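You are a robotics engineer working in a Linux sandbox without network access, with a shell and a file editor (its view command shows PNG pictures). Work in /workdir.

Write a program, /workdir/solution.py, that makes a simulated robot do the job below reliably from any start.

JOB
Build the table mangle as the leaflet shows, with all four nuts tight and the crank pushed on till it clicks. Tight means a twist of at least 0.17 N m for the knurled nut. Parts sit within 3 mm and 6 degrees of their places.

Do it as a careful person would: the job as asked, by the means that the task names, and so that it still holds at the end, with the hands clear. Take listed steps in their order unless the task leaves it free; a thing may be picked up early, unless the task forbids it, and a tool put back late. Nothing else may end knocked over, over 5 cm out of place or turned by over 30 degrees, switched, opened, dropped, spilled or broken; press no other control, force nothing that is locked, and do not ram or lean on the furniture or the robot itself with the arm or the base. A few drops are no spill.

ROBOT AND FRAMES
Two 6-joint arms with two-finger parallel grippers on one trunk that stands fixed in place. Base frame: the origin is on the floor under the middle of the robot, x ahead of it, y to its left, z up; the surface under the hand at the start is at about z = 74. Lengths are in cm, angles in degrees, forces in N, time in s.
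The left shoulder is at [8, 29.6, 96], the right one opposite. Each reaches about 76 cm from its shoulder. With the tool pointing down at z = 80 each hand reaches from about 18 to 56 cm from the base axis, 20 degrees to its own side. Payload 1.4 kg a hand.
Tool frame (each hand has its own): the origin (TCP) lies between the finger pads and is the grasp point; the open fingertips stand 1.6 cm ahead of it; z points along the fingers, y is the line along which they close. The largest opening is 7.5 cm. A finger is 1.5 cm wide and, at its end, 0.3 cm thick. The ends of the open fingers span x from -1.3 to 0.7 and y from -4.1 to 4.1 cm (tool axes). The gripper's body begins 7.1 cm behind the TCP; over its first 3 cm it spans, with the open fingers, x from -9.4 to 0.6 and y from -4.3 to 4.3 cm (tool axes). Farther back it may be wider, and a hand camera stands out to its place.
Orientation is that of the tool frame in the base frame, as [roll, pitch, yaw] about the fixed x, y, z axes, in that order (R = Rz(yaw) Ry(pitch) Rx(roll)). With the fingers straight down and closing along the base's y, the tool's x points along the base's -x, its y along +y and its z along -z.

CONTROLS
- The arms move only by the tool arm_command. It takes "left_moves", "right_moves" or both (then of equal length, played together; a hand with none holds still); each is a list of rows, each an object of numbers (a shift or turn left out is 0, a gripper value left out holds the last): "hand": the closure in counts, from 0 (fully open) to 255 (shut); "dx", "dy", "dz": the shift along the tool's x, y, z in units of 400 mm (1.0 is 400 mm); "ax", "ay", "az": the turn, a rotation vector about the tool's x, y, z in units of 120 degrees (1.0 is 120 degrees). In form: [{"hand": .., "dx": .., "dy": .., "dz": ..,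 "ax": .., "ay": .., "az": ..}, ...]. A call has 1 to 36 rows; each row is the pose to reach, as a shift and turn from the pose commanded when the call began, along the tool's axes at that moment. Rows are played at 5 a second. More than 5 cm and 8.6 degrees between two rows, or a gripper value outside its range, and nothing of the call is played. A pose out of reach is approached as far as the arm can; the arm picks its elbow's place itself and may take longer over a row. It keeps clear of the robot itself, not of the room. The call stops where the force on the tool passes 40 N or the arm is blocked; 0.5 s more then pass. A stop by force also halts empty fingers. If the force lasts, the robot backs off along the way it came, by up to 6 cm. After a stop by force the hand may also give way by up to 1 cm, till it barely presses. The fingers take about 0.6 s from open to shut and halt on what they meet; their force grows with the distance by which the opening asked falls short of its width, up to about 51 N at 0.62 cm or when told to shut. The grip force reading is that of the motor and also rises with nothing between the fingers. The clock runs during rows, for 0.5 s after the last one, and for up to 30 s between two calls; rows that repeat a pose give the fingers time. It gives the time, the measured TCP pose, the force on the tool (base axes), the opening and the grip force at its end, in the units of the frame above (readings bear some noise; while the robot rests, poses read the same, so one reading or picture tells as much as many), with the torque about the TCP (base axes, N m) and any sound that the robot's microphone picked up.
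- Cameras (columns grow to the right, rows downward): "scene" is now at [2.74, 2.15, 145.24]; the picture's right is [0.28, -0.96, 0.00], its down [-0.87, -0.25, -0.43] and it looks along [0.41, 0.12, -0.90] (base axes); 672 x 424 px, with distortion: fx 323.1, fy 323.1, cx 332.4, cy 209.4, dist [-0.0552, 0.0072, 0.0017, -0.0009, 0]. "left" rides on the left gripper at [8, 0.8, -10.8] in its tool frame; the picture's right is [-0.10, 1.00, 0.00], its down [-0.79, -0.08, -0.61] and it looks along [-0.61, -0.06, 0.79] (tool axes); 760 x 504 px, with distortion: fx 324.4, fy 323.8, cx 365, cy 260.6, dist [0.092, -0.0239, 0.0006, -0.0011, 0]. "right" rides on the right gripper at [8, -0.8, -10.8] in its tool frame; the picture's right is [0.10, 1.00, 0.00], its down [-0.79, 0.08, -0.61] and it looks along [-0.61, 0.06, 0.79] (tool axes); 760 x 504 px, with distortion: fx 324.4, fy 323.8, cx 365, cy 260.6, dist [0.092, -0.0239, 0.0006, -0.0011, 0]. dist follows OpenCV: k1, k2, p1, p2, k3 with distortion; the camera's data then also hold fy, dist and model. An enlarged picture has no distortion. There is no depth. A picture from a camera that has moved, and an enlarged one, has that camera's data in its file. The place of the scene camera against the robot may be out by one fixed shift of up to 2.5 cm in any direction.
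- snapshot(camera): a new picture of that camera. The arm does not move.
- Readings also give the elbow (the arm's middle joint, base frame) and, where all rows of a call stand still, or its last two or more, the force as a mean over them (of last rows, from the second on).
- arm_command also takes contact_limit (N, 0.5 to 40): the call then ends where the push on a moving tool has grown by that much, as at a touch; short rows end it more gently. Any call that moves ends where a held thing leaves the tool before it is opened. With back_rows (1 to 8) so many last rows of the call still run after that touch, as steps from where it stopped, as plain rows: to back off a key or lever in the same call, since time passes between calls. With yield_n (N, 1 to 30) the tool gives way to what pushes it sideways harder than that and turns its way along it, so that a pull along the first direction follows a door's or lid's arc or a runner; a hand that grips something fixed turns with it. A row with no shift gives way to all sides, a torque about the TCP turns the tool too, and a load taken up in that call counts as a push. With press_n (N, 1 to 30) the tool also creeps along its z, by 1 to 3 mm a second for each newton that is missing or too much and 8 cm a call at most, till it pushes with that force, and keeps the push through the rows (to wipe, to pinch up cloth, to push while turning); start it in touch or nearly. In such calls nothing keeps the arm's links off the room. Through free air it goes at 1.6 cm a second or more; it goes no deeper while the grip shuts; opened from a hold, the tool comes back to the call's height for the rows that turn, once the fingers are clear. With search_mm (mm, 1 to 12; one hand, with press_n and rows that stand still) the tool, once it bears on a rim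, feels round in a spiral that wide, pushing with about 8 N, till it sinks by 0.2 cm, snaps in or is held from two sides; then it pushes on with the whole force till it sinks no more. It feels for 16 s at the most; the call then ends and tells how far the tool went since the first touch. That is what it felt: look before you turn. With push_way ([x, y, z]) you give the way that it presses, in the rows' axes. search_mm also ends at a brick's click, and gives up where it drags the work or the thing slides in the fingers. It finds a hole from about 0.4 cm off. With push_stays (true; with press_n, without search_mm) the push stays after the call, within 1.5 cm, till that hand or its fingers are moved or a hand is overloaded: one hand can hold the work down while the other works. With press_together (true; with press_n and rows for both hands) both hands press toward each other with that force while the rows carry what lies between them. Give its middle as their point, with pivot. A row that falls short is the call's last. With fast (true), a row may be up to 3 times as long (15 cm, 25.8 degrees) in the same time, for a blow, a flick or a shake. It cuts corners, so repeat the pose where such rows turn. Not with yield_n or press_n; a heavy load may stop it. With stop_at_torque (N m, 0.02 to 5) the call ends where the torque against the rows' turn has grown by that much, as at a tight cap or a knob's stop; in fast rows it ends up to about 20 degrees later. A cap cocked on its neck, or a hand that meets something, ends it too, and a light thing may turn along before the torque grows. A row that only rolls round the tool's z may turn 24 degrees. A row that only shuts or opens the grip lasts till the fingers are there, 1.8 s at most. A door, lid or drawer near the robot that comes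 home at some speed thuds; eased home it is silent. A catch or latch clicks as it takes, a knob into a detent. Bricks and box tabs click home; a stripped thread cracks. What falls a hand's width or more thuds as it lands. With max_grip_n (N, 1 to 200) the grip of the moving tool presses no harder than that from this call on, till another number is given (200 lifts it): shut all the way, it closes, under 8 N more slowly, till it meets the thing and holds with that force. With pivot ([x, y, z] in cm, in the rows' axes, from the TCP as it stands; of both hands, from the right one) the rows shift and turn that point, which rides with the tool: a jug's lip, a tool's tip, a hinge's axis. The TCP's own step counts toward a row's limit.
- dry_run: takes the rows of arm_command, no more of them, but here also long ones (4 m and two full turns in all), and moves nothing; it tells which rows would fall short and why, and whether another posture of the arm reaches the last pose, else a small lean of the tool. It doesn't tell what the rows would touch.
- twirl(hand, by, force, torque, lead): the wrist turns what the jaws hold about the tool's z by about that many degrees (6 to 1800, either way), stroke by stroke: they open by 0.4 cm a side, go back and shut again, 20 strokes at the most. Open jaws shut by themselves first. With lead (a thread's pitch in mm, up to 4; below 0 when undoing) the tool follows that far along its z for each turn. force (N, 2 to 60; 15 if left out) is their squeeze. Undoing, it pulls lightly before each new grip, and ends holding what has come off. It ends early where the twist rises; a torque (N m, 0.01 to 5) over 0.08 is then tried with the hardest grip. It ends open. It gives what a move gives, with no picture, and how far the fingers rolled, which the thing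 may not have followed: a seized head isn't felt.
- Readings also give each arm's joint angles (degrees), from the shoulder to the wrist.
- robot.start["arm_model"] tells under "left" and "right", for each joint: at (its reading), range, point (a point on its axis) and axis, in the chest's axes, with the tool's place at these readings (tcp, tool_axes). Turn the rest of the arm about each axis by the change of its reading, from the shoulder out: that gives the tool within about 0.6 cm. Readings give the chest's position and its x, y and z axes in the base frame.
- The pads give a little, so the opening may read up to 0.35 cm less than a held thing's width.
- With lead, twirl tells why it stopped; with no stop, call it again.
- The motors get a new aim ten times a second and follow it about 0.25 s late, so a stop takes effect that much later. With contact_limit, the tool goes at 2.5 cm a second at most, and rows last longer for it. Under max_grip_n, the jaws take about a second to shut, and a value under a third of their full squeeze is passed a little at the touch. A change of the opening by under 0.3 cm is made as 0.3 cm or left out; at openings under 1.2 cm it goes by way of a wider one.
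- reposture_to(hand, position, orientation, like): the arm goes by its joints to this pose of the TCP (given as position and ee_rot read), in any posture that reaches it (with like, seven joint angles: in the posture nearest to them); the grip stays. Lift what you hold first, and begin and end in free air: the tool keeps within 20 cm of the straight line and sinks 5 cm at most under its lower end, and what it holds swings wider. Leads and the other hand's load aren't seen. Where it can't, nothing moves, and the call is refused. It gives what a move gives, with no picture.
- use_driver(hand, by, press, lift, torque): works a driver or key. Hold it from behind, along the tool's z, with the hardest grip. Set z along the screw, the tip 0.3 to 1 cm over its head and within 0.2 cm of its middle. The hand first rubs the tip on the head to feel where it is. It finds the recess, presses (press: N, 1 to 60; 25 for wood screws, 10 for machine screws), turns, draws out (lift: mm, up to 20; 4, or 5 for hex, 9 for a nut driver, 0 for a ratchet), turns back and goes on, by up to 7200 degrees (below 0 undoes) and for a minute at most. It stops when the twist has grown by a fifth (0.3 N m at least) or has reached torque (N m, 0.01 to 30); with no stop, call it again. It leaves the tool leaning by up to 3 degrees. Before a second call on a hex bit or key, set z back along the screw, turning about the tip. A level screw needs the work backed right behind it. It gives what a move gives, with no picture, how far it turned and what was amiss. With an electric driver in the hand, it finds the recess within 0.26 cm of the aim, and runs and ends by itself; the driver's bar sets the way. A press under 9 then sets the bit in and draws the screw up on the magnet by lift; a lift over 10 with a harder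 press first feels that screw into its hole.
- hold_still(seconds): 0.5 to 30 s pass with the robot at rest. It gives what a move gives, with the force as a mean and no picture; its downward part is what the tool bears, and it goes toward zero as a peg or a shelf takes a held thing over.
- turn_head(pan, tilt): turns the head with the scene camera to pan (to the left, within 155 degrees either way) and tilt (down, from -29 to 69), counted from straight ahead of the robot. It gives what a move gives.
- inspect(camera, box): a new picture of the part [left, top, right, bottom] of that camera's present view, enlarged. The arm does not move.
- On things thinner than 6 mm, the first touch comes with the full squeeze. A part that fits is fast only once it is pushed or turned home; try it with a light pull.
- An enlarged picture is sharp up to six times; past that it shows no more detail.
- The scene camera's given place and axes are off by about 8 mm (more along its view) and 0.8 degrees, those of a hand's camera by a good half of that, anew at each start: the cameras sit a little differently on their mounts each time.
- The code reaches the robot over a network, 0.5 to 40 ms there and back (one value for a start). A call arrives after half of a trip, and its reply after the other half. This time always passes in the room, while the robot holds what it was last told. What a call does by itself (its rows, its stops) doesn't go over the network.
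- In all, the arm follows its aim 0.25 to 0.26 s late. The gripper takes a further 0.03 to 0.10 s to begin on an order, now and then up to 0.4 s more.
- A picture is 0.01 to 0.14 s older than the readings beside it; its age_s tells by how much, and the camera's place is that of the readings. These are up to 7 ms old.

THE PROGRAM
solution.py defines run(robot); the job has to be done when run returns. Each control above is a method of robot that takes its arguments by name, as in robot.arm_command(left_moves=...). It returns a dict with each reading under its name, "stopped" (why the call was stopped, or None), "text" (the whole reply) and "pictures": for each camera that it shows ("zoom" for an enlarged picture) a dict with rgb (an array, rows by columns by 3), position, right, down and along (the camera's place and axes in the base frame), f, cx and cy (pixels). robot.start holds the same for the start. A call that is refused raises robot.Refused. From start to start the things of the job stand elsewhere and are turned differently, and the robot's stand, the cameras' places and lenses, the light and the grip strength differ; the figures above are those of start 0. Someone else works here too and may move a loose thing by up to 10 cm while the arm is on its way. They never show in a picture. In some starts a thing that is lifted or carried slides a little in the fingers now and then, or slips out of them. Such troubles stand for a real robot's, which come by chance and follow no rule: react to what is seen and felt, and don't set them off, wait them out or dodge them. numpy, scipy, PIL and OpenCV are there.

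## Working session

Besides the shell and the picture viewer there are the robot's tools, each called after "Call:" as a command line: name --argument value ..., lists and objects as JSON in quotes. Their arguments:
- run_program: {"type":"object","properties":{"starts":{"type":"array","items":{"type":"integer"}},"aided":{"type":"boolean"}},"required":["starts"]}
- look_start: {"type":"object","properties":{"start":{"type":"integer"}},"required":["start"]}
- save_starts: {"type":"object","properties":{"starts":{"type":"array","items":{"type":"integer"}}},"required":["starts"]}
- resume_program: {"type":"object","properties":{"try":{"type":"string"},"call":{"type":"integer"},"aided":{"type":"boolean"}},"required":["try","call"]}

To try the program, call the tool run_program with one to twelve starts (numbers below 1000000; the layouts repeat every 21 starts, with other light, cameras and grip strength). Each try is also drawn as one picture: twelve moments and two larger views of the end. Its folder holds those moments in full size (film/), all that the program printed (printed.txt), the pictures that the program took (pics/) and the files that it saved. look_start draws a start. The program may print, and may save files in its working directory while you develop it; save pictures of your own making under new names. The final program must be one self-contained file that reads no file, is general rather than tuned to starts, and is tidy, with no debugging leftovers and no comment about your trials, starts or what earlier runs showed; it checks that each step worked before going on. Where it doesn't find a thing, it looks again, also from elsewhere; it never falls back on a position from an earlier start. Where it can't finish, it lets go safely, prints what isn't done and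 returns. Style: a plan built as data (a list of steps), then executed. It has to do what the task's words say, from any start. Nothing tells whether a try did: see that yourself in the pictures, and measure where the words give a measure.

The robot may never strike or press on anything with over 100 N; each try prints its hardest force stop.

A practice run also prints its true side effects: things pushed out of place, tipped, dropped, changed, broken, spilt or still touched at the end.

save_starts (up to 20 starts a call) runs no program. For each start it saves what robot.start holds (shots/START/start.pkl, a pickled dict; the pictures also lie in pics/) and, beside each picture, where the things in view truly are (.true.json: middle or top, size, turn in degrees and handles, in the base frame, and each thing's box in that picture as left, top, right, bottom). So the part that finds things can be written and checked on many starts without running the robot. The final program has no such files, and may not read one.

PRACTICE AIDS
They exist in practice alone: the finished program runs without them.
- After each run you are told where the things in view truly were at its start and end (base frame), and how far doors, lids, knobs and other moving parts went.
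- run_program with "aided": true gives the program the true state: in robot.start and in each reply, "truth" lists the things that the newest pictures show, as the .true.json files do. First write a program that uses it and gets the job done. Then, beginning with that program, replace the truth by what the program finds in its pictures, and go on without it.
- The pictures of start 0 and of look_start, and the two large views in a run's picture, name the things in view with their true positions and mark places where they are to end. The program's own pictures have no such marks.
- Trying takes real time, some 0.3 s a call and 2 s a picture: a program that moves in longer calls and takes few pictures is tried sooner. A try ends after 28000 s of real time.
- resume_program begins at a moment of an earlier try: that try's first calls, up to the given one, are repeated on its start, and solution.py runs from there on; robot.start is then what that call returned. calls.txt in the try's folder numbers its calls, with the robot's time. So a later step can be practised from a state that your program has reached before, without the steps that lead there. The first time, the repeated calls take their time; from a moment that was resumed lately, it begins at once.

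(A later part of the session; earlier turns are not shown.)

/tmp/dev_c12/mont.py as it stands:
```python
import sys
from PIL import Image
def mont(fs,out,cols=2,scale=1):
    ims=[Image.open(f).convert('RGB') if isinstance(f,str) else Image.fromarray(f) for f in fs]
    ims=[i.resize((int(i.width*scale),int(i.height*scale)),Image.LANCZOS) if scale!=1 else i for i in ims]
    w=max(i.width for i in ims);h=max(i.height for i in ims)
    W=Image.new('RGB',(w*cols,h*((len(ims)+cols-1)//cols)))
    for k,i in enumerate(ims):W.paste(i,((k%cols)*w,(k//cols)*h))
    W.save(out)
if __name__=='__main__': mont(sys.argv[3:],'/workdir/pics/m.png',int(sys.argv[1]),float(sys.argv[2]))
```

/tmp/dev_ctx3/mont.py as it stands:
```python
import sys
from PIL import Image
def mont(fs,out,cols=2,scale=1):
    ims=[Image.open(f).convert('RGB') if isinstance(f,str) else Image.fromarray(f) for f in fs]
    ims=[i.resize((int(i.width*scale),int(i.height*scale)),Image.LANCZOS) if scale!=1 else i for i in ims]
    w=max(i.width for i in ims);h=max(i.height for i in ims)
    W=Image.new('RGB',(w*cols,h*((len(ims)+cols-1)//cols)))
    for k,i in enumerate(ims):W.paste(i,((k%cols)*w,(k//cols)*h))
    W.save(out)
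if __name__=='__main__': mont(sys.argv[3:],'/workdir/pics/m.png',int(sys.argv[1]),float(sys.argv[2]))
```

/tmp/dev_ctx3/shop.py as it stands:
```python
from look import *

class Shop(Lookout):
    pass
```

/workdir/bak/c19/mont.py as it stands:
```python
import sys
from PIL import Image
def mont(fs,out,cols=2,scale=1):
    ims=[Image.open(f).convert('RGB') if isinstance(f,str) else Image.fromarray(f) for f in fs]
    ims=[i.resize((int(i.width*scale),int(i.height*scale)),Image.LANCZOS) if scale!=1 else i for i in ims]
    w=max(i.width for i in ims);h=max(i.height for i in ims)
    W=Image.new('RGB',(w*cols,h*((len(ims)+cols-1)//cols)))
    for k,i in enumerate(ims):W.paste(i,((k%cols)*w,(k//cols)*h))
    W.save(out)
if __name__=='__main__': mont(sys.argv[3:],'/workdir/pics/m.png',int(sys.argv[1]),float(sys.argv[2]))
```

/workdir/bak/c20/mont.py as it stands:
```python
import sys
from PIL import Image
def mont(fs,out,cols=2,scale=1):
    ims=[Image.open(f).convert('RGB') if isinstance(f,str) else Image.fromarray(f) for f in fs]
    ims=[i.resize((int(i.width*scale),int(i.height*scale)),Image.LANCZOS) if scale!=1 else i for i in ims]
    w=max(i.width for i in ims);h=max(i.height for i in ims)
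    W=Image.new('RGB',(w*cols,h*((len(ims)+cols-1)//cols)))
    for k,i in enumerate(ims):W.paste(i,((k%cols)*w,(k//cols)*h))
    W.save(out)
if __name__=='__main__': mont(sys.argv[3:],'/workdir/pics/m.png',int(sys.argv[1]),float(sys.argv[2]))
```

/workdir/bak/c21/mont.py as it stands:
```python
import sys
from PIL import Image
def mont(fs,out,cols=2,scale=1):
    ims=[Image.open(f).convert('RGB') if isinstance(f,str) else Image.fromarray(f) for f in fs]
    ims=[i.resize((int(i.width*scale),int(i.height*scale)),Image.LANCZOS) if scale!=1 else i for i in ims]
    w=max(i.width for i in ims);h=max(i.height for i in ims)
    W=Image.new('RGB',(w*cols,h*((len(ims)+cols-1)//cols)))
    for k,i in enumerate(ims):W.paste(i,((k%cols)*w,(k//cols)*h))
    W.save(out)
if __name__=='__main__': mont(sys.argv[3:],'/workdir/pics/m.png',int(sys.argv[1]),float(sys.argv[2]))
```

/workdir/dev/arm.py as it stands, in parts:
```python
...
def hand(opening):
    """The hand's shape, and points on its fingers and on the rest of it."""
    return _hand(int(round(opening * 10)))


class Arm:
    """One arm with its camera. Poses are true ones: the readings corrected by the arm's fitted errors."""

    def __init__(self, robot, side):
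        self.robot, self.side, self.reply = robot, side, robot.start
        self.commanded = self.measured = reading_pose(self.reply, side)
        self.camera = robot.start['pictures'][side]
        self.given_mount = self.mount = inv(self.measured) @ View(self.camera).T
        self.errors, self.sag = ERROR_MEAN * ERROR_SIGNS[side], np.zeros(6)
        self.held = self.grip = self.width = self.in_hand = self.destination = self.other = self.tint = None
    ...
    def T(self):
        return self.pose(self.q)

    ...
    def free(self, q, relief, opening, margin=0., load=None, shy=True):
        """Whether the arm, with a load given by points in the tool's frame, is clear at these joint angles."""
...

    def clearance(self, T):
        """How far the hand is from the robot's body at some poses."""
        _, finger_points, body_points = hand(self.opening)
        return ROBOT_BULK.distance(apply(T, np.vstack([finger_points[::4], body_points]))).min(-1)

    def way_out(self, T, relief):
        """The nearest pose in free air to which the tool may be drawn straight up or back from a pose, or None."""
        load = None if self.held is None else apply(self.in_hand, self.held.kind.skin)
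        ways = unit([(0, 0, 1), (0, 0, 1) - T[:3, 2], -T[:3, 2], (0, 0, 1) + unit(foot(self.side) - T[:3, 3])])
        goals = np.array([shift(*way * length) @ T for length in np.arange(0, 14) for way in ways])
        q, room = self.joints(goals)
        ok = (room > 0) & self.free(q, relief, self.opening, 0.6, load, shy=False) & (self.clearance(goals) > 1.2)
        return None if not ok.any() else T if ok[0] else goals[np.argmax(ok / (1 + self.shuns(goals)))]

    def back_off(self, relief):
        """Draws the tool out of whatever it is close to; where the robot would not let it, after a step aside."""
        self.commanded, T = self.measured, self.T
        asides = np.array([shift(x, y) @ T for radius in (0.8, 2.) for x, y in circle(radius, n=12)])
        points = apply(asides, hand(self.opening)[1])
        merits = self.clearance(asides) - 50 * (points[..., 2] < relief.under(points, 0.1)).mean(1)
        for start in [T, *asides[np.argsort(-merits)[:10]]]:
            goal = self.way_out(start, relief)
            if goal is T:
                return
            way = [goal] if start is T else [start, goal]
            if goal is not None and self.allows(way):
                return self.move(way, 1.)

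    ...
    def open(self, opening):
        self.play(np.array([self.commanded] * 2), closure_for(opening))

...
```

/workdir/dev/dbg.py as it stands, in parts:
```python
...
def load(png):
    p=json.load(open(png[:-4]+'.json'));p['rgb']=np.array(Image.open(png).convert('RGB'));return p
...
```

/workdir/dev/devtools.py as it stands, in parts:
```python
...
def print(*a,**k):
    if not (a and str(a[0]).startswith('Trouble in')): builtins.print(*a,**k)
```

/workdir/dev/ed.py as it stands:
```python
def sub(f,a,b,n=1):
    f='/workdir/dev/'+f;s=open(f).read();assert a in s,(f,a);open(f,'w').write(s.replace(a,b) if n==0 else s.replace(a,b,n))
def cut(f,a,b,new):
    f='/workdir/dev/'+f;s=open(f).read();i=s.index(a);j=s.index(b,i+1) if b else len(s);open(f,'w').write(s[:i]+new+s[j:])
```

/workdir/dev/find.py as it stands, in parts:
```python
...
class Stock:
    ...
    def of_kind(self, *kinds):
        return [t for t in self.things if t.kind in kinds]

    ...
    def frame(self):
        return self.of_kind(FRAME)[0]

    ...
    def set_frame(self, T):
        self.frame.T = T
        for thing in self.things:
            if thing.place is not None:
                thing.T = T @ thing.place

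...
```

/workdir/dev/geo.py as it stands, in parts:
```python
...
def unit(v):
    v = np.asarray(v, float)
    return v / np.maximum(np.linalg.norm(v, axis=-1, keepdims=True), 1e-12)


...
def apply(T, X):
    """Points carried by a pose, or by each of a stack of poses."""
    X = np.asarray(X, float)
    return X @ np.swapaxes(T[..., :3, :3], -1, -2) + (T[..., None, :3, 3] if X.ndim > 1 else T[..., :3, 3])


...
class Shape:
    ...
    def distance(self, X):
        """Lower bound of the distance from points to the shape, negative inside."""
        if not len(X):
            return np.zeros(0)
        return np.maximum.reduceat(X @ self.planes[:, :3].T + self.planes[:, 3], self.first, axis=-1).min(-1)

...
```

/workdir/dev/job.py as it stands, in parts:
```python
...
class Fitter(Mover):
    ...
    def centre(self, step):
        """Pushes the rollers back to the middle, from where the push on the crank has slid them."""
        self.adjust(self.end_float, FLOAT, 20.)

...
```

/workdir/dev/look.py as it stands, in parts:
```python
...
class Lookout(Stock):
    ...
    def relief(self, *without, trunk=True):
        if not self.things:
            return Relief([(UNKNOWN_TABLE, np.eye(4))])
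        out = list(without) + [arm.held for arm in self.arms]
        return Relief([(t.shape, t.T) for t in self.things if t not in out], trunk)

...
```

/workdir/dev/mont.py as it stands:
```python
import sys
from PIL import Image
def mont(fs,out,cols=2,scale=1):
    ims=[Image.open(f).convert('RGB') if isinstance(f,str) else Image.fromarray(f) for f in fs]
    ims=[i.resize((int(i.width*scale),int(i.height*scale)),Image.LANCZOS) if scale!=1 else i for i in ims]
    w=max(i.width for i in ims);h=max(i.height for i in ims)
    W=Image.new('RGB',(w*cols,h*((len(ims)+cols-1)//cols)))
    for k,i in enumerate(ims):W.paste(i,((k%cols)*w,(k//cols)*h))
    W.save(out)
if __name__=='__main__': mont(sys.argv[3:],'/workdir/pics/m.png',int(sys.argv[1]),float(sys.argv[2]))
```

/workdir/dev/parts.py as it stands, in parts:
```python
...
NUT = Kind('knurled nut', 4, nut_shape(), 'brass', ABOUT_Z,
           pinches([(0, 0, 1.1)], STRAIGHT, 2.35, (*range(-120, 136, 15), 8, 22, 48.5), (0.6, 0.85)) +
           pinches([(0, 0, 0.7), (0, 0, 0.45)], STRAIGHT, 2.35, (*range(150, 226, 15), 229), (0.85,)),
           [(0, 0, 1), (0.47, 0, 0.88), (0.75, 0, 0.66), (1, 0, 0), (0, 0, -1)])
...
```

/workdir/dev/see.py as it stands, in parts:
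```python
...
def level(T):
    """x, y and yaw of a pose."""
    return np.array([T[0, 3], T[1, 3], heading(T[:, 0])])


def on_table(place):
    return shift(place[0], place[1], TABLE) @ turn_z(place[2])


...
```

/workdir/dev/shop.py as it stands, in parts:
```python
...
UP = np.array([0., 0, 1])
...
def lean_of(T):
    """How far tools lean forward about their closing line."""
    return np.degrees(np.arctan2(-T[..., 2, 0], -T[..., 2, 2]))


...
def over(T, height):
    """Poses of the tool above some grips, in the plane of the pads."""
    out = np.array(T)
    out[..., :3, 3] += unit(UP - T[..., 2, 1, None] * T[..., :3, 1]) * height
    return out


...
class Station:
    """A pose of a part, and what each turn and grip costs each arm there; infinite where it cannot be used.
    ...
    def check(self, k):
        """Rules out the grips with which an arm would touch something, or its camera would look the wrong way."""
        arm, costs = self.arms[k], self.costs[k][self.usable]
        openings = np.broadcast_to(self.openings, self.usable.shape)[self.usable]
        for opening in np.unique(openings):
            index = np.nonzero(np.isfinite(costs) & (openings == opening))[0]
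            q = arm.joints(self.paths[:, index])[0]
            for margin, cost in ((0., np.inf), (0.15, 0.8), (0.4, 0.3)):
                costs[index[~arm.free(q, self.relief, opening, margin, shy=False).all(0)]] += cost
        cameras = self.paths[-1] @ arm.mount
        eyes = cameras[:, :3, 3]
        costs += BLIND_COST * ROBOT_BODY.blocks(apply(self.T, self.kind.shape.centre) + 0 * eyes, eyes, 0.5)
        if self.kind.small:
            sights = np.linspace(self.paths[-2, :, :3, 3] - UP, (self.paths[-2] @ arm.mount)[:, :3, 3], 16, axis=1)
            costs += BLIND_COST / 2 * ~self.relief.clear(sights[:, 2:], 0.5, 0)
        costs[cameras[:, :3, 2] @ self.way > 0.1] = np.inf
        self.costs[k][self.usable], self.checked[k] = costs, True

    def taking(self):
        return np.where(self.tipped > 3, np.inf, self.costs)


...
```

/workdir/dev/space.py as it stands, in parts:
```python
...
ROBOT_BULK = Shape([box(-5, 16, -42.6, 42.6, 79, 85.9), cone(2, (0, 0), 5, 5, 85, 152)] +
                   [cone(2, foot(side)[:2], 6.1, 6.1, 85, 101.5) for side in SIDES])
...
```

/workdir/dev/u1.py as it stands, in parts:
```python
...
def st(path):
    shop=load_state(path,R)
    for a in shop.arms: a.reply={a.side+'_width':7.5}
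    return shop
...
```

View /workdir/runs/057_start91/film.png

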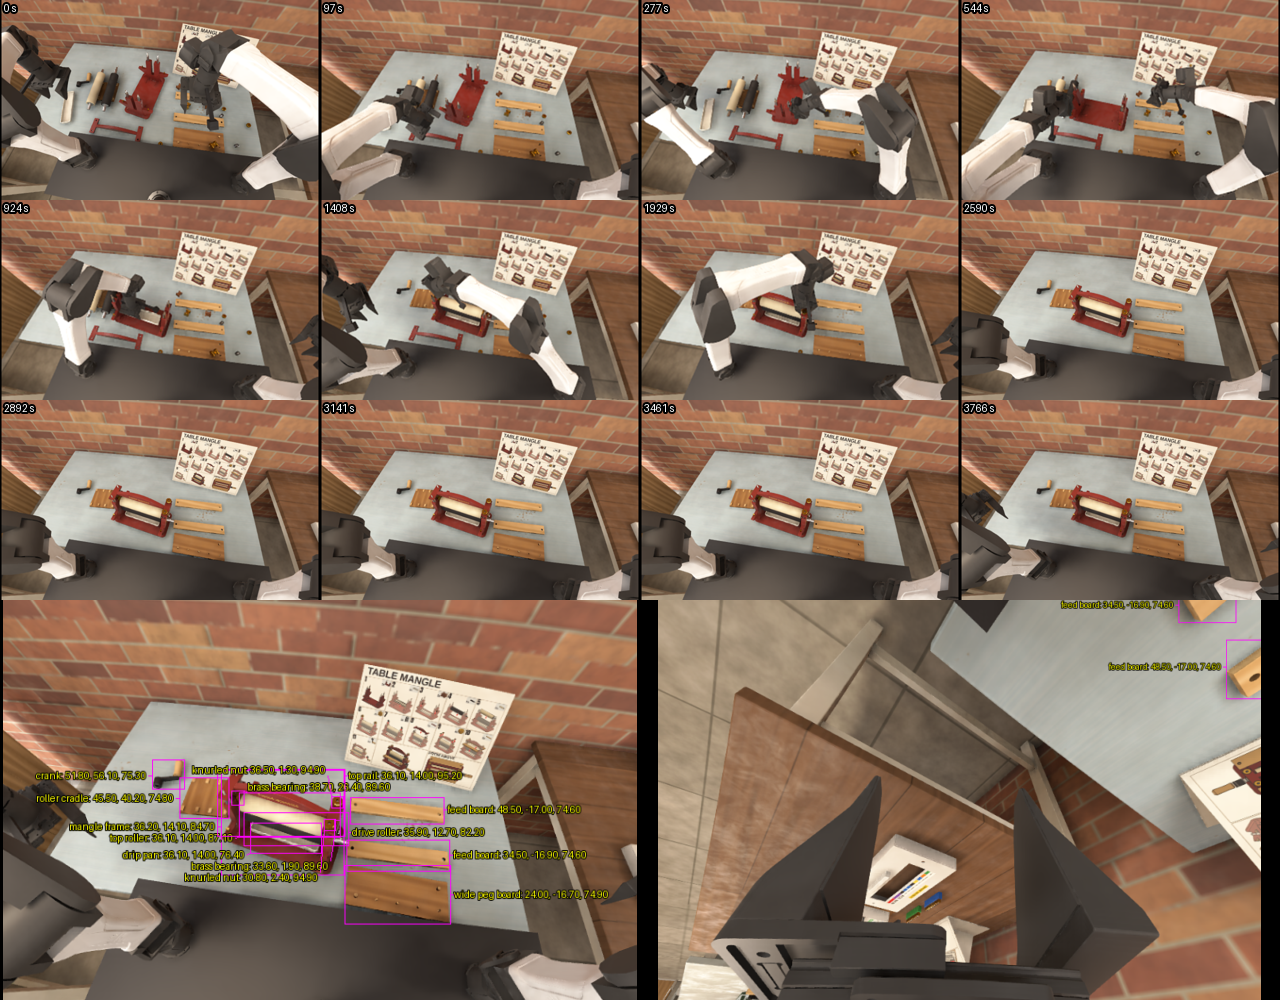

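```bash
cd /workdir; for r in runs/057*; do echo $r $(stat -c '%y' $r/film.png | cut -c12-19) $(ls $r/pics/*.png | wc -l); done; grep -n "STEP" runs/055_start70/log.txt | tail -8; ls runs/057_start91/pics/*.png | sed 's/.*\///' | awk -F_ '$1>330' | head -150 | tr '\n' ' '; ls -d runs/*_start7 runs/*_start28 runs/*_start49; grep -h "truly" runs/*_start49/printed.txt | head -1 | cut -c1-100
```

```text
runs/057_start111 00:00:00 468
runs/057_start91 00:00:00 754
runs/057_start98 00:00:00 430
613:c799 STEP 11 fit top rail
670:c841 STEP 12 fit knurled nut
705:c878 STEP 13 tighten knurled nut
755:c963 STEP 14 fit knurled nut
790:c1002 STEP 15 tighten knurled nut
828:c1077 STEP 16 fit knurled nut
863:c1113 STEP 17 tighten knurled nut
901:c1180 STEP 18 fit knurled nut
1001_zoom.png 1002_zoom.png 1005_zoom.png 1008_zoom.png 1016_zoom.png 1017_zoom.png 1018_zoom.png 1021_zoom.png 1022_zoom.png 1023_zoom.png 1026_zoom.png 1027_zoom.png 1028_zoom.png 1036_zoom.png 1037_zoom.png 1038_zoom.png 1045_zoom.png 1046_zoom.png 1047_zoom.png 1052_zoom.png 1064_zoom.png 1076_zoom.png 1087_zoom.png 1100_zoom.png 1110_zoom.png 1121_zoom.png 1124_zoom.png 1133_zoom.png 1134_zoom.png 1135_zoom.png 1138_zoom.png 1139_zoom.png 1140_zoom.png 1143_zoom.png 1144_zoom.png 1145_zoom.png 1153_zoom.png 1154_zoom.png 1155_zoom.png 1161_zoom.png 1162_zoom.png 1163_zoom.png 1168_zoom.png 1179_zoom.png 1190_zoom.png 1203_zoom.png 1214_zoom.png 1232_zoom.png 1242_zoom.png 1243_zoom.png 1249_zoom.png 1259_zoom.png 1264_scene.png 1265_zoom.png 1266_zoom.png 1267_zoom.png 1268_zoom.png 1269_zoom.png 1270_zoom.png 1271_zoom.png 1272_zoom.png 1273_zoom.png 1277_zoom.png 1284_zoom.png 1288_zoom.png 1291_zoom.png 1294_zoom.png 1298_zoom.png 1301_zoom.png 1304_zoom.png 1307_zoom.png 1311_zoom.png 1316_zoom.png 1327_zoom.png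 1328_zoom.png 1338_scene.png 1339_zoom.png 1340_zoom.png 1341_zoom.png 1342_zoom.png 1343_zoom.png 1344_zoom.png 1345_zoom.png 1346_zoom.png 1347_zoom.png 1352_zoom.png 1355_zoom.png 1358_zoom.png 1361_zoom.png 1364_zoom.png 1367_zoom.png 1370_zoom.png 1374_zoom.png 1377_zoom.png 1381_zoom.png 1384_scene.png 1385_zoom.png 1386_zoom.png 1387_zoom.png 1388_zoom.png 1389_zoom.png 1390_zoom.png 1391_zoom.png 1392_zoom.png 1393_zoom.png 1398_zoom.png 1399_zoom.png 1403_zoom.png 1407_zoom.png 1410_zoom.png 1413_zoom.png 1416_zoom.png 1419_zoom.png 1422_zoom.png 1426_zoom.png 1429_zoom.png 1435_zoom.png 1445_zoom.png 1446_zoom.png 1457_scene.png 1458_zoom.png 1459_zoom.png 1460_zoom.png 1461_zoom.png 1462_zoom.png 1463_zoom.png 1464_zoom.png 1465_zoom.png 1466_zoom.png 1470_zoom.png 1473_zoom.png 1476_zoom.png 1479_zoom.png 1482_zoom.png 1485_zoom.png 1488_zoom.png 1492_zoom.png 1495_zoom.png 1499_zoom.png 1505_zoom.png 1513_scene.png 1514_zoom.png 1515_zoom.png 1516_zoom.png 1517_zoom.png 1518_zoom.png 1519_zoom.png 1520_zoom.png 1521_zoom.png 1522_zoom.png runs/010_start28
runs/010_start7
runs/013_start28
runs/014_start28
runs/031_start28
runs/032_start28
runs/035_start28
runs/044_start28
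runs/047_start49
runs/049_start49
runs/050_start49
```

```bash
cd /workdir; n=$(grep "STEP 16" runs/055_start70/log.txt | cut -d' ' -f1 | tr -d c); W=170 ./L 055_start70 $n $((n+260)) ' (sided|room|rest|side|rock|stroke|lower|ERR|small|drag|frame|missing|wiggle|held|align|twists) ' | head -70; cat dev/kin.py | sed -n 1,106p
```

```text
c1077 STATE 15 t=1944 real=2501 cpu=292 MB=529
c1077 STEP 16 fit nut
c1077 legs nut 1 5.33 left leans -30 -29.99 [18.61 2.23 74.80] [41.84 25.91 94.86]
c1080 refine nut .75 [.05 .11 .01] .28 #340
c1080 collar True .05
c1080 confirm nut .80 .94 knurled nut .80 .02
c1080 collar True .05
c1083 refine nut .75 [-.05 -.05 0] .05 #341
c1085 gripped nut 2.23 58.40 [.10 -.03 .02 .20 .30 -.03]
c1102 in? [.05 .01 .08 .42 -.22 .29]
c1106 stud -.12 [-.70 5.70 10.10]
c1112 fitted nut .63 [.07 -.07 -.05 .41 -.01 0] #353
c1112 verify .63 (-.04 .10 .41)
c1113 STATE 16 t=1988 real=2572 cpu=300 MB=529
c1113 STEP 17 tighten nut
c1119 nut .64 .59 #356
c1123 nut .69 .61 #358
c1135 nut .77 .46 #360
c1146 nut .74 .31 #362
c1157 nut .68 .15 #364
c1166 REPLY arm_command {'max_grip_n': 25.0, 'stop_at_torque': .18} t: 2173.6 | stopped in row 11 (left hand): the torque grew by the amount asked; the commanded pose is 
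c1168 nut .78 .04 #366
c1180 STATE 17 t=2188 real=2903 cpu=303 MB=529
c1180 STEP 18 fit nut
c1180 legs nut 1 8.23 left leans -15.00 -14.72 [16.96 -3.23 74.80] [36.20 27.15 94.73]
c1183 refine nut 0 [0 0 0] 0 #367
c1183 confirm nut 0 0
c1188 gripped nut 2.17 57.60 [-.06 -.12 -.02 .07 .18 -.05]
c1190 REPLY arm_command {} t: 2204.3 | left hand out of reach, approached as far as the arm can: row 1 (row 1: the arm would meet the robot's body; short by .6 cm and .0 
c1190 TROUBLE the left arm was stopped: it would meet the robot itself
c1191 REPLY arm_command {} t: 2205.1 | left hand out of reach, approached as far as the arm can: row 1 (row 1: the arm would meet the robot's body; short by 1.0 cm and .0
c1191 TROUBLE the left arm was stopped: it would meet the robot itself
c1192 REPLY arm_command {} t: 2205.9 | left hand out of reach, approached as far as the arm can: row 1 (row 1: the arm would meet the robot's body; short by 1.0 cm and .0
c1192 TROUBLE the left arm was stopped: it would meet the robot itself
c1193 REPLY arm_command {} t: 2206.7 | left hand out of reach, approached as far as the arm can: row 1 (row 1: the arm would meet the robot's body; short by 1.0 cm and .0
c1193 TROUBLE the left arm was stopped: it would meet the robot itself
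c1194 REPLY arm_command {} t: 2207.5 | left hand out of reach, approached as far as the arm can: row 1 (row 1: the arm would meet the robot's body; short by 1.0 cm and .0
c1194 TROUBLE the left arm was stopped: it would meet the robot itself
c1195 REPLY arm_command {} t: 2208.3 | left hand out of reach, approached as far as the arm can: row 1 (row 1: the arm would meet the robot's body; short by 1.0 cm and .0
c1195 TROUBLE the left arm was stopped: it would meet the robot itself
c1196 REPLY arm_command {} t: 2209.1 | left hand out of reach, approached as far as the arm can: row 1 (row 1: the arm would meet the robot's body; short by .9 cm and .0 
c1196 TROUBLE the left arm was stopped: it would meet the robot itself
c1197 REPLY arm_command {} t: 2209.9 | left hand out of reach, approached as far as the arm can: row 1 (row 1: the arm would meet the robot's body; short by 1.0 cm and .0
c1197 TROUBLE the left arm was stopped: it would meet the robot itself
c1198 REPLY arm_command {} t: 2210.7 | left hand out of reach, approached as far as the arm can: row 1 (row 1: the arm would meet the robot's body; short by 1.0 cm and .0
c1198 TROUBLE the left arm was stopped: it would meet the robot itself
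c1199 REPLY arm_command {} t: 2211.5 | left hand out of reach, approached as far as the arm can: row 1 (row 1: the arm would meet the robot's body; short by 1.0 cm and .0
c1199 TROUBLE the left arm was stopped: it would meet the robot itself
c1200 REPLY arm_command {} t: 2212.3 | left hand out of reach, approached as far as the arm can: row 1 (row 1: the arm would meet the robot's body; short by 1.0 cm and .0
c1200 TROUBLE the left arm was stopped: it would meet the robot itself
c1201 REPLY arm_command {} t: 2213.2 | left hand out of reach, approached as far as the arm can: row 1 (row 1: the arm would meet the robot's body; short by 1.0 cm and .0
c1201 TROUBLE the left arm was stopped: it would meet the robot itself
c1202 REPLY arm_command {} t: 2214.0 | left hand out of reach, approached as far as the arm can: row 1 (row 1: the arm would meet the robot's body; short by 1.0 cm and .0
c1202 TROUBLE the left arm was stopped: it would meet the robot itself
c1203 REPLY arm_command {} t: 2214.8 | left hand out of reach, approached as far as the arm can: row 1 (row 1: the arm would meet the robot's body; short by 1.0 cm and .0
c1203 TROUBLE the left arm was stopped: it would meet the robot itself
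c1204 REPLY arm_command {} t: 2215.6 | left hand out of reach, approached as far as the arm can: row 1 (row 1: the arm would meet the robot's body; short by 1.0 cm and .0
c1204 TROUBLE the left arm was stopped: it would meet the robot itself
c1205 REPLY arm_command {} t: 2216.4 | left hand out of reach, approached as far as the arm can: row 1 (row 1: the arm would meet the robot's body; short by 1.0 cm and .0
c1205 TROUBLE the left arm was stopped: it would meet the robot itself
c1206 REPLY arm_command {} t: 2217.2 | left hand out of reach, approached as far as the arm can: row 1 (row 1: the arm would meet the robot's body; short by 1.0 cm and .0
c1206 TROUBLE the left arm was stopped: it would meet the robot itself
c1207 REPLY arm_command {} t: 2218.0 | left hand out of reach, approached as far as the arm can: row 1 (row 1: the arm would meet the robot's body; short by 1.0 cm and .0
c1207 TROUBLE the left arm was stopped: it would meet the robot itself
c1208 REPLY arm_command {} t: 2218.8 | left hand out of reach, approached as far as the arm can: row 1 (row 1: the arm would meet the robot's body; short by 1.0 cm and .0
c1208 TROUBLE the left arm was stopped: it would meet the robot itself
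c1209 REPLY arm_command {} t: 2219.6 | left hand out of reach, approached as far as the arm can: row 1 (row 1: the arm would meet the robot's body; short by 1.0 cm and .0
c1209 TROUBLE the left arm was stopped: it would meet the robot itself
c1210 REPLY arm_command {} t: 2220.4 | left hand out of reach, approached as far as the arm can: row 1 (row 1: the arm would meet the robot's body; short by 1.0 cm and .0
c1210 TROUBLE the left arm was stopped: it would meet the robot itself
from geo import *

# ---------------------------------------------------------------- the arms

SIDES = {'left': 1, 'right': -1}
RANGES = np.array([[-148, 173], [-88, 118], [2, 175], [-88, 88], [2, 178], [-118, 118]], float)
UPPER_ARM, FOREARM, WRIST = 26.4, math.hypot(24.5, 6), 7.4
TOOL_DOWN = pose(np.diag([-1., 1, -1]))
FULL_OPENING = 7.5
# Cross sections of a finger: z, back edge x, inner and outer y counted from the pad.
FINGER = [(1.47, -0.1, 0, 0.2), (1.45, -0.39, 0, 0.25), (0.6, -1.19, 0, 0.39), (-0.4, -2.04, 0, 0.58),
          (-1.4, -2.87, 0, 0.81), (-2.2, -3.66, 0.1, 1.12), (-3.1, -4.5, 0.15, 1.52), (-4.2, -5.91, 0.25, 1.98),
          (-5.1, -8.2, 0.29, 2.34)]
FINGER_FRONT = 0.64


def foot(side):
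    """Where the arm's first axis stands, at the shoulder's height."""
    return np.array([6., 30 * SIDES[side], 96])


def tool(yaw=0., lean=0., roll=0., at=(0, 0, 0)):
    """Tool pose: fingers down, leaned forward about the closing line, rolled sideways, then yawed."""
    return shift(*at) @ turn_z(yaw) @ turn_y(-lean) @ turn_x(roll) @ TOOL_DOWN


def spin(axis, angle):
    R = np.zeros(np.shape(angle) + (3, 3))
    i, j = (axis + 1) % 3, (axis + 2) % 3
    R[..., axis, axis] = 1
    R[..., i, i] = R[..., j, j] = np.cos(angle)
    R[..., j, i] = np.sin(angle)
    R[..., i, j] = -R[..., j, i]
    return R


def chain(side, q):
    """Tool poses for joint angles in degrees (any leading shape), and centres of balls that wrap the arm."""
    s, a = SIDES[side], np.radians(q)
    base = spin(2, -s * a[..., 0])
    upper = base @ spin(1, a[..., 1])
    fore = upper @ spin(1, a[..., 2])
    wrist = fore @ spin(1, a[..., 3])
    R = wrist @ spin(0, -s * a[..., 4]) @ spin(1, a[..., 5]) @ np.array([[1., 0, 0], [0, 0, -s], [0, s, 0]])
    elbow = foot(side) + 2 * base[..., 0] + UPPER_ARM * upper[..., 2]
    fourth = elbow + fore @ np.array([-6, 0, 24.5])
    fifth = fourth + WRIST * wrist[..., 2]
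    T = np.zeros(R.shape[:-2] + (4, 4))
    T[..., :3, :3], T[..., :3, 3], T[..., 3, 3] = R, fifth + R @ np.array([4.4, 0, 16.63]), 1
    balls = [elbow, fourth, fifth, fifth - 3.5 * wrist[..., 0], fifth - 7 * wrist[..., 0]]
    balls += [elbow + fore @ np.array([-6, 0, k]) for k in (6., 12., 18.)] + [elbow - 9 * upper[..., 2]]
    return T, np.stack(balls, -2)


def solve_joints(side, T):
    """Joint angles for tool poses (any leading shape), and the room left to the nearest limit in degrees."""
    s = SIDES[side]
    x, z = T[..., :3, 0], T[..., :3, 2]
    wrist = T[..., :3, 3] - 16.63 * z - 4.4 * x - foot(side)
    azimuth = np.arctan2(wrist[..., 1], wrist[..., 0])
    out = np.stack([np.cos(azimuth), np.sin(azimuth), 0 * azimuth], -1)
    across = np.stack([-np.sin(azimuth), np.cos(azimuth), 0 * azimuth], -1)
    pitch = np.arctan2((z * out).sum(-1), z[..., 2])
    r = np.hypot(wrist[..., 0], wrist[..., 1]) - 2 - WRIST * np.sin(pitch)
    h = wrist[..., 2] - WRIST * np.cos(pitch)
    span = np.hypot(r, h)
    bend = np.arccos(np.clip((span ** 2 - UPPER_ARM ** 2 - FOREARM ** 2) / (2 * UPPER_ARM * FOREARM), -1, 1))
    q2 = np.arctan2(r, h) - np.arctan2(FOREARM * np.sin(bend), UPPER_ARM + FOREARM * np.cos(bend))
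    q3 = bend + math.atan2(6, 24.5)
    x0 = out * np.cos(pitch)[..., None] - np.sin(pitch)[..., None] * (0, 0, 1)
    q6 = -s * np.arctan2((np.cross(x0, x) * z).sum(-1), (x0 * x).sum(-1))
    q5 = np.arccos(np.clip(-s * (z * across).sum(-1), -1, 1))
    q = wrap(np.degrees(np.stack([-s * azimuth, q2, q3, pitch - q2 - q3, q5, q6], -1)))
    room = np.minimum(q - RANGES[:, 0], RANGES[:, 1] - q).min(-1)
    return q, np.minimum(room, 8 * (UPPER_ARM + FOREARM - span))


def fingers(opening):
    solids = []
    for s in (1, -1):
        cuts = [section(rectangle(back, FINGER_FRONT, s * (opening / 2 + inner), s * (opening / 2 + outer)), 2, z)
                for z, back, inner, outer in FINGER]
        solids += [Solid(a, b, 'finger') for a, b in zip(cuts, cuts[1:])]
        solids.append(box(-9.4, 0.64, s * (opening / 2 + 0.3), s * (opening / 2 + 2.5), -6.6, -5.1, 'finger', False))
    solids.append(box(-9.4, 0.64, -4.3, 4.3, -8.6, -6.4, drawn=False))
    return solids


def skin(solids, spacing):
    """Points that cover the surfaces of some solids."""
    points = []
    for solid in solids:
        a, b = np.split(solid.corners, 2)
        size = [np.linalg.norm(d, axis=-1).max() for d in (b - a, np.roll(solid.corners, 1, 0)[1:len(a)] - a[1:],
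                                                           np.diff(b, axis=0))]
        for t in np.linspace(0, 1, math.ceil(size[0] / spacing) + 1):
            rim = a + t * (b - a)
            inward = np.linalg.norm(rim - rim.mean(0), axis=1).max()
            for k in np.linspace(1, 0, math.ceil(inward / spacing) + 1) if t in (0, 1) else [1]:
                loop = rim.mean(0) + k * (rim - rim.mean(0))
                u = np.linspace(0, 1, math.ceil(2 * k * max(size[1:]) / spacing) + 1)[:, None, None]
                points.append((loop + u * (np.roll(loop, 1, 0) - loop)).reshape(-1, 3))
    points = np.vstack(points)
    cells = np.round(points / spacing).astype(int)
    outermost = np.argsort(-np.linalg.norm(points - points.mean(0), axis=1))
    return points[outermost[np.unique(cells[outermost], axis=0, return_index=True)[1]]]
```

```bash
cd /workdir/dev; export PYTHONPATH=.:$PYTHONPATH; rm -f ../pics/m.png; P=../runs/057_start91/pics; python3 mont.py 4 0.42 $P/1232_zoom.png $P/1242_zoom.png $P/1249_zoom.png $P/1259_zoom.png $P/1316_zoom.png $P/1327_zoom.png $P/1398_zoom.png $P/1429_zoom.png $P/1435_zoom.png $P/1445_zoom.png $P/1446_zoom.png $P/1505_zoom.png; for n in 1232 1242 1249 1259 1316 1327 1429 1435 1445; do python3 -c "
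import json;j=json.load(open('$P/${n}_zoom.json'));print($n,[round(x,1) for x in j['position']],[round(x,2) for x in j['along']])"; done; sed -n 1160,1200p ../runs/057_start91/calls.txt | tr '\n' ';'; ls -l --time-style=full-iso ../runs/057*/printed.txt ../runs/057*/calls.txt; stat -c '%n %y %z' ../runs/057*
```

```text
1232 [15.9, 0.9, 93.0] [0.28, 0.04, -0.96]
1242 [20.0, -0.5, 94.0] [0.27, -0.02, -0.96]
1249 [12.3, -2.7, 91.4] [0.5, 0.36, -0.78]
1259 [15.0, -6.7, 92.6] [0.51, 0.32, -0.8]
1316 [14.7, -4.0, 93.3] [0.23, -0.04, -0.97]
1327 [19.2, -3.1, 92.5] [0.26, -0.07, -0.96]
1429 [43.3, -62.6, 93.7] [0.3, 0.55, -0.78]
1435 [23.7, 1.4, 89.5] [-0.39, -0.55, -0.74]
1445 [25.4, 5.6, 90.5] [-0.37, -0.56, -0.74]
1160 2012.8 s arm_command;1161 2013.9 s arm_command;1162 2015.0 s arm_command;1163 2038.9 s arm_command;1164 2040.2 s arm_command;1165 2041.2 s hold_still;1166 2042.5 s arm_command;1167 2047.0 s arm_command;1168 2048.1 s hold_still;1169 2048.1 s inspect;1170 2050.4 s arm_command;1171 2051.4 s hold_still;1172 2052.9 s arm_command;1173 2054.2 s arm_command;1174 2057.1 s arm_command;1175 2059.8 s arm_command;1176 2062.5 s arm_command;1177 2064.1 s arm_command;1178 2065.4 s arm_command;1179 2065.4 s inspect;1180 2066.2 s inspect;1181 2067.2 s dry_run;1182 2068.1 s arm_command;1183 2086.7 s arm_command;1184 2088.7 s arm_command;1185 2089.7 s hold_still;1186 2089.7 s inspect;1187 2091.0 s arm_command;1188 2092.0 s hold_still;1189 2093.3 s arm_command;1190 2094.6 s arm_command;1191 2097.7 s arm_command;1192 2100.8 s arm_command;1193 2103.9 s arm_command;1194 2105.4 s arm_command;1195 2106.7 s arm_command;1196 2106.7 s inspect;1197 2109.8 s arm_command;1198 2110.8 s hold_still;1199 2117.2 s arm_command;1200 2118.2 s hold_still;-rw-r--r-- 1 agent agent 36078 1970-01-01 00:00:00.000000000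 +0000 ../runs/057_start111/calls.txt
-rw-r--r-- 1 agent agent   414 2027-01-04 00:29:12.528828137 +0000 ../runs/057_start111/printed.txt
-rw-r--r-- 1 agent agent 51557 1970-01-01 00:00:00.000000000 +0000 ../runs/057_start91/calls.txt
-rw-r--r-- 1 agent agent  1502 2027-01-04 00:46:07.160865221 +0000 ../runs/057_start91/printed.txt
-rw-r--r-- 1 agent agent 32347 1970-01-01 00:00:00.000000000 +0000 ../runs/057_start98/calls.txt
-rw-r--r-- 1 agent agent    21 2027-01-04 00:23:06.264814751 +0000 ../runs/057_start98/printed.txt
../runs/057_start111 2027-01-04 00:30:07.540830148 +0000 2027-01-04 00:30:07.540830148 +0000
../runs/057_start91 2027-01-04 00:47:42.324868700 +0000 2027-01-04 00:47:42.324868700 +0000
../runs/057_start98 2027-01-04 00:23:54.384816510 +0000 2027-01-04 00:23:54.384816510 +0000
```

View /workdir/pics/m.png

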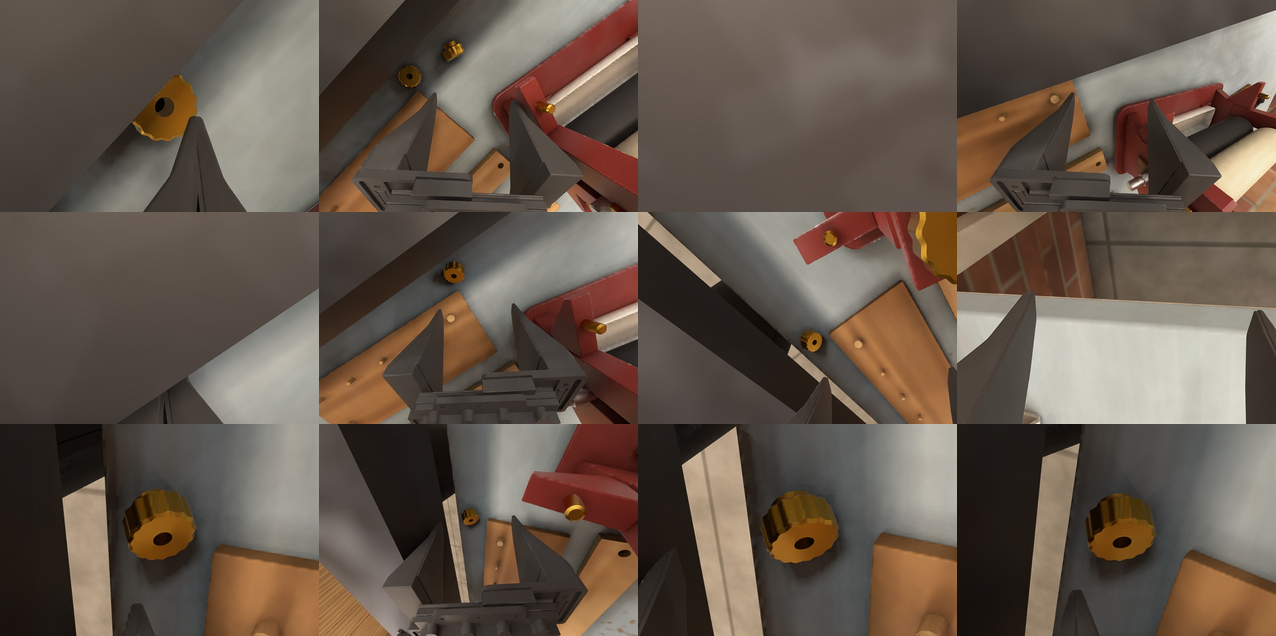

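```bash
cd /workdir/dev; export PYTHONPATH=.:$PYTHONPATH; cat > e_23.py <<'EOF'
from ed import *
sub('shop.py','''    """Poses of the tool above some grips, in the plane of the pads."""
    out = np.array(T)
    out[..., :3, 3] += unit(UP - T[..., 2, 1, None] * T[..., :3, 1]) * height
''','''    """Poses of the tool above some grips, in the plane of the pads. Close to the trunk they slant away from it."""
    out, closing = np.array(T), T[..., :3, 1]
    way = UP + np.interp(T[..., 0, 3, None], (18, 20), (0.45, 0)) * (1, 0, 0)
    out[..., :3, 3] += unit(way - (way * closing).sum(-1, keepdims=True) * closing) * height
''')
sub('shop.py','''                costs[index[~arm.free(q, self.relief, opening, margin, shy=False).all(0)]] += cost
''','''                costs[index[~arm.free(q, self.relief, opening, margin, shy=False).all(0)]] += cost
            close = index[np.isfinite(costs[index]) & (self.paths[0, index, 0, 3] < 21)]
            costs[close] += np.interp(clearance(self.paths[:, close], opening).min(0), (0.5, 1.3), (8, 0))
''')
sub('arm.py','''    def clearance(self, T):
        """How far the hand is from the robot's body at some poses."""
        _, finger_points, body_points = hand(self.opening)
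        return ROBOT_BULK.distance(apply(T, np.vstack([finger_points[::4], body_points]))).min(-1)

''','')
sub('arm.py','''class Arm:
''','''def clearance(T, opening):
    """How far a hand is from the robot's body at some poses."""
    _, finger_points, body_points = hand(opening)
    return ROBOT_BULK.distance(apply(T, np.vstack([finger_points[::4], body_points]))).min(-1)


class Arm:
''')
sub('arm.py',"self.clearance(goals)","clearance(goals, self.opening)")
sub('arm.py',"self.clearance(asides)","clearance(asides, self.opening)")
EOF
python3 e_23.py; cat > x2.py <<'EOF'
from u1 import *
import time
def best(shop,t,relief):
    s=Station(t.kind,t.T,shop.arms,relief);t0=time.time()
    for k in range(2): s.check(k)
    c=s.taking();k,tu,g=np.unravel_index(np.argmin(c),c.shape);T=t.T@t.kind.turns[tu]@t.kind.grips[g]
    return round(float(c.min()),1),int(np.isfinite(c).sum()),int(k),round(float(lean_of(T))),T[:3,2].round(2),clearance(np.array([over(T,h) for h in (0,1.5,3.5,6)]),4).round(1),round(time.time()-t0,1)
for name in ('map','0','15'):
    shop=st('055_start70/state_%s.pkl'%name);print(name,level(shop.frame.T))
    for t in shop.of_kind(NUT):
        if t.centre[0]<20: print('  ',t.centre.round(1),*best(shop,t,shop.relief(t)))
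shop.set_frame(on_table([36.2,14.1,-102]))
for t in shop.of_kind(NUT):
    if t.centre[0]<20: print('  91',t.centre.round(1),*best(shop,t,shop.relief(t)))
print(len(ROBOT_BULK.planes),len(hand(4)[1]),len(hand(4)[2]))
EOF
python3 x2.py
```

```text
map [ 46.92  14.54 167.2 ]
   [18.6  2.2 74.8] 0.9 31 0 -15 [-0.25  0.06 -0.97] [1.9 2.  2.4 3. ] 0.5
   [17.  -3.2 74.8] 9.0 2 0 -15 [-0.26 -0.   -0.97] [1.2 1.2 1.8 2.8] 0.3
0 [  36.55   14.14 -102.37]
   [18.6  2.2 74.8] 6.0 2 0 -30 [-0.36  0.35 -0.87] [1.1 1.2 1.2 1.5] 0.3
   [17.  -3.2 74.8] inf 0 0 -120 [-0.87 -0.01  0.5 ] [3.2 1.8 1.5 2.5] 0.3
15 [  36.38   14.27 -101.93]
   [18.6  2.2 74.8] 6.0 2 0 -30 [-0.36  0.35 -0.87] [1.1 1.2 1.2 1.5] 0.3
   [17.  -3.2 74.8] inf 0 0 -120 [-0.87 -0.01  0.5 ] [3.2 1.8 1.5 2.5] 0.3
  91 [18.6  2.2 74.8] inf 0 0 -120 [-0.87 -0.01  0.5 ] [3.2 2.3 2.3 2.8] 0.3
  91 [17.  -3.2 74.8] inf 0 0 -120 [-0.87 -0.01  0.5 ] [3.2 1.8 1.5 2.5] 0.3
108 924 276
```

```bash
cd /workdir; rm -f pics/m.png; python3 -c "
import cv2,numpy as np
cv2.imwrite('pics/m.png',np.hstack([cv2.imread('runs/057_start%d/film.png'%n)[600:,:640] for n in (98,111)]))"
```

```text
(no output)
```

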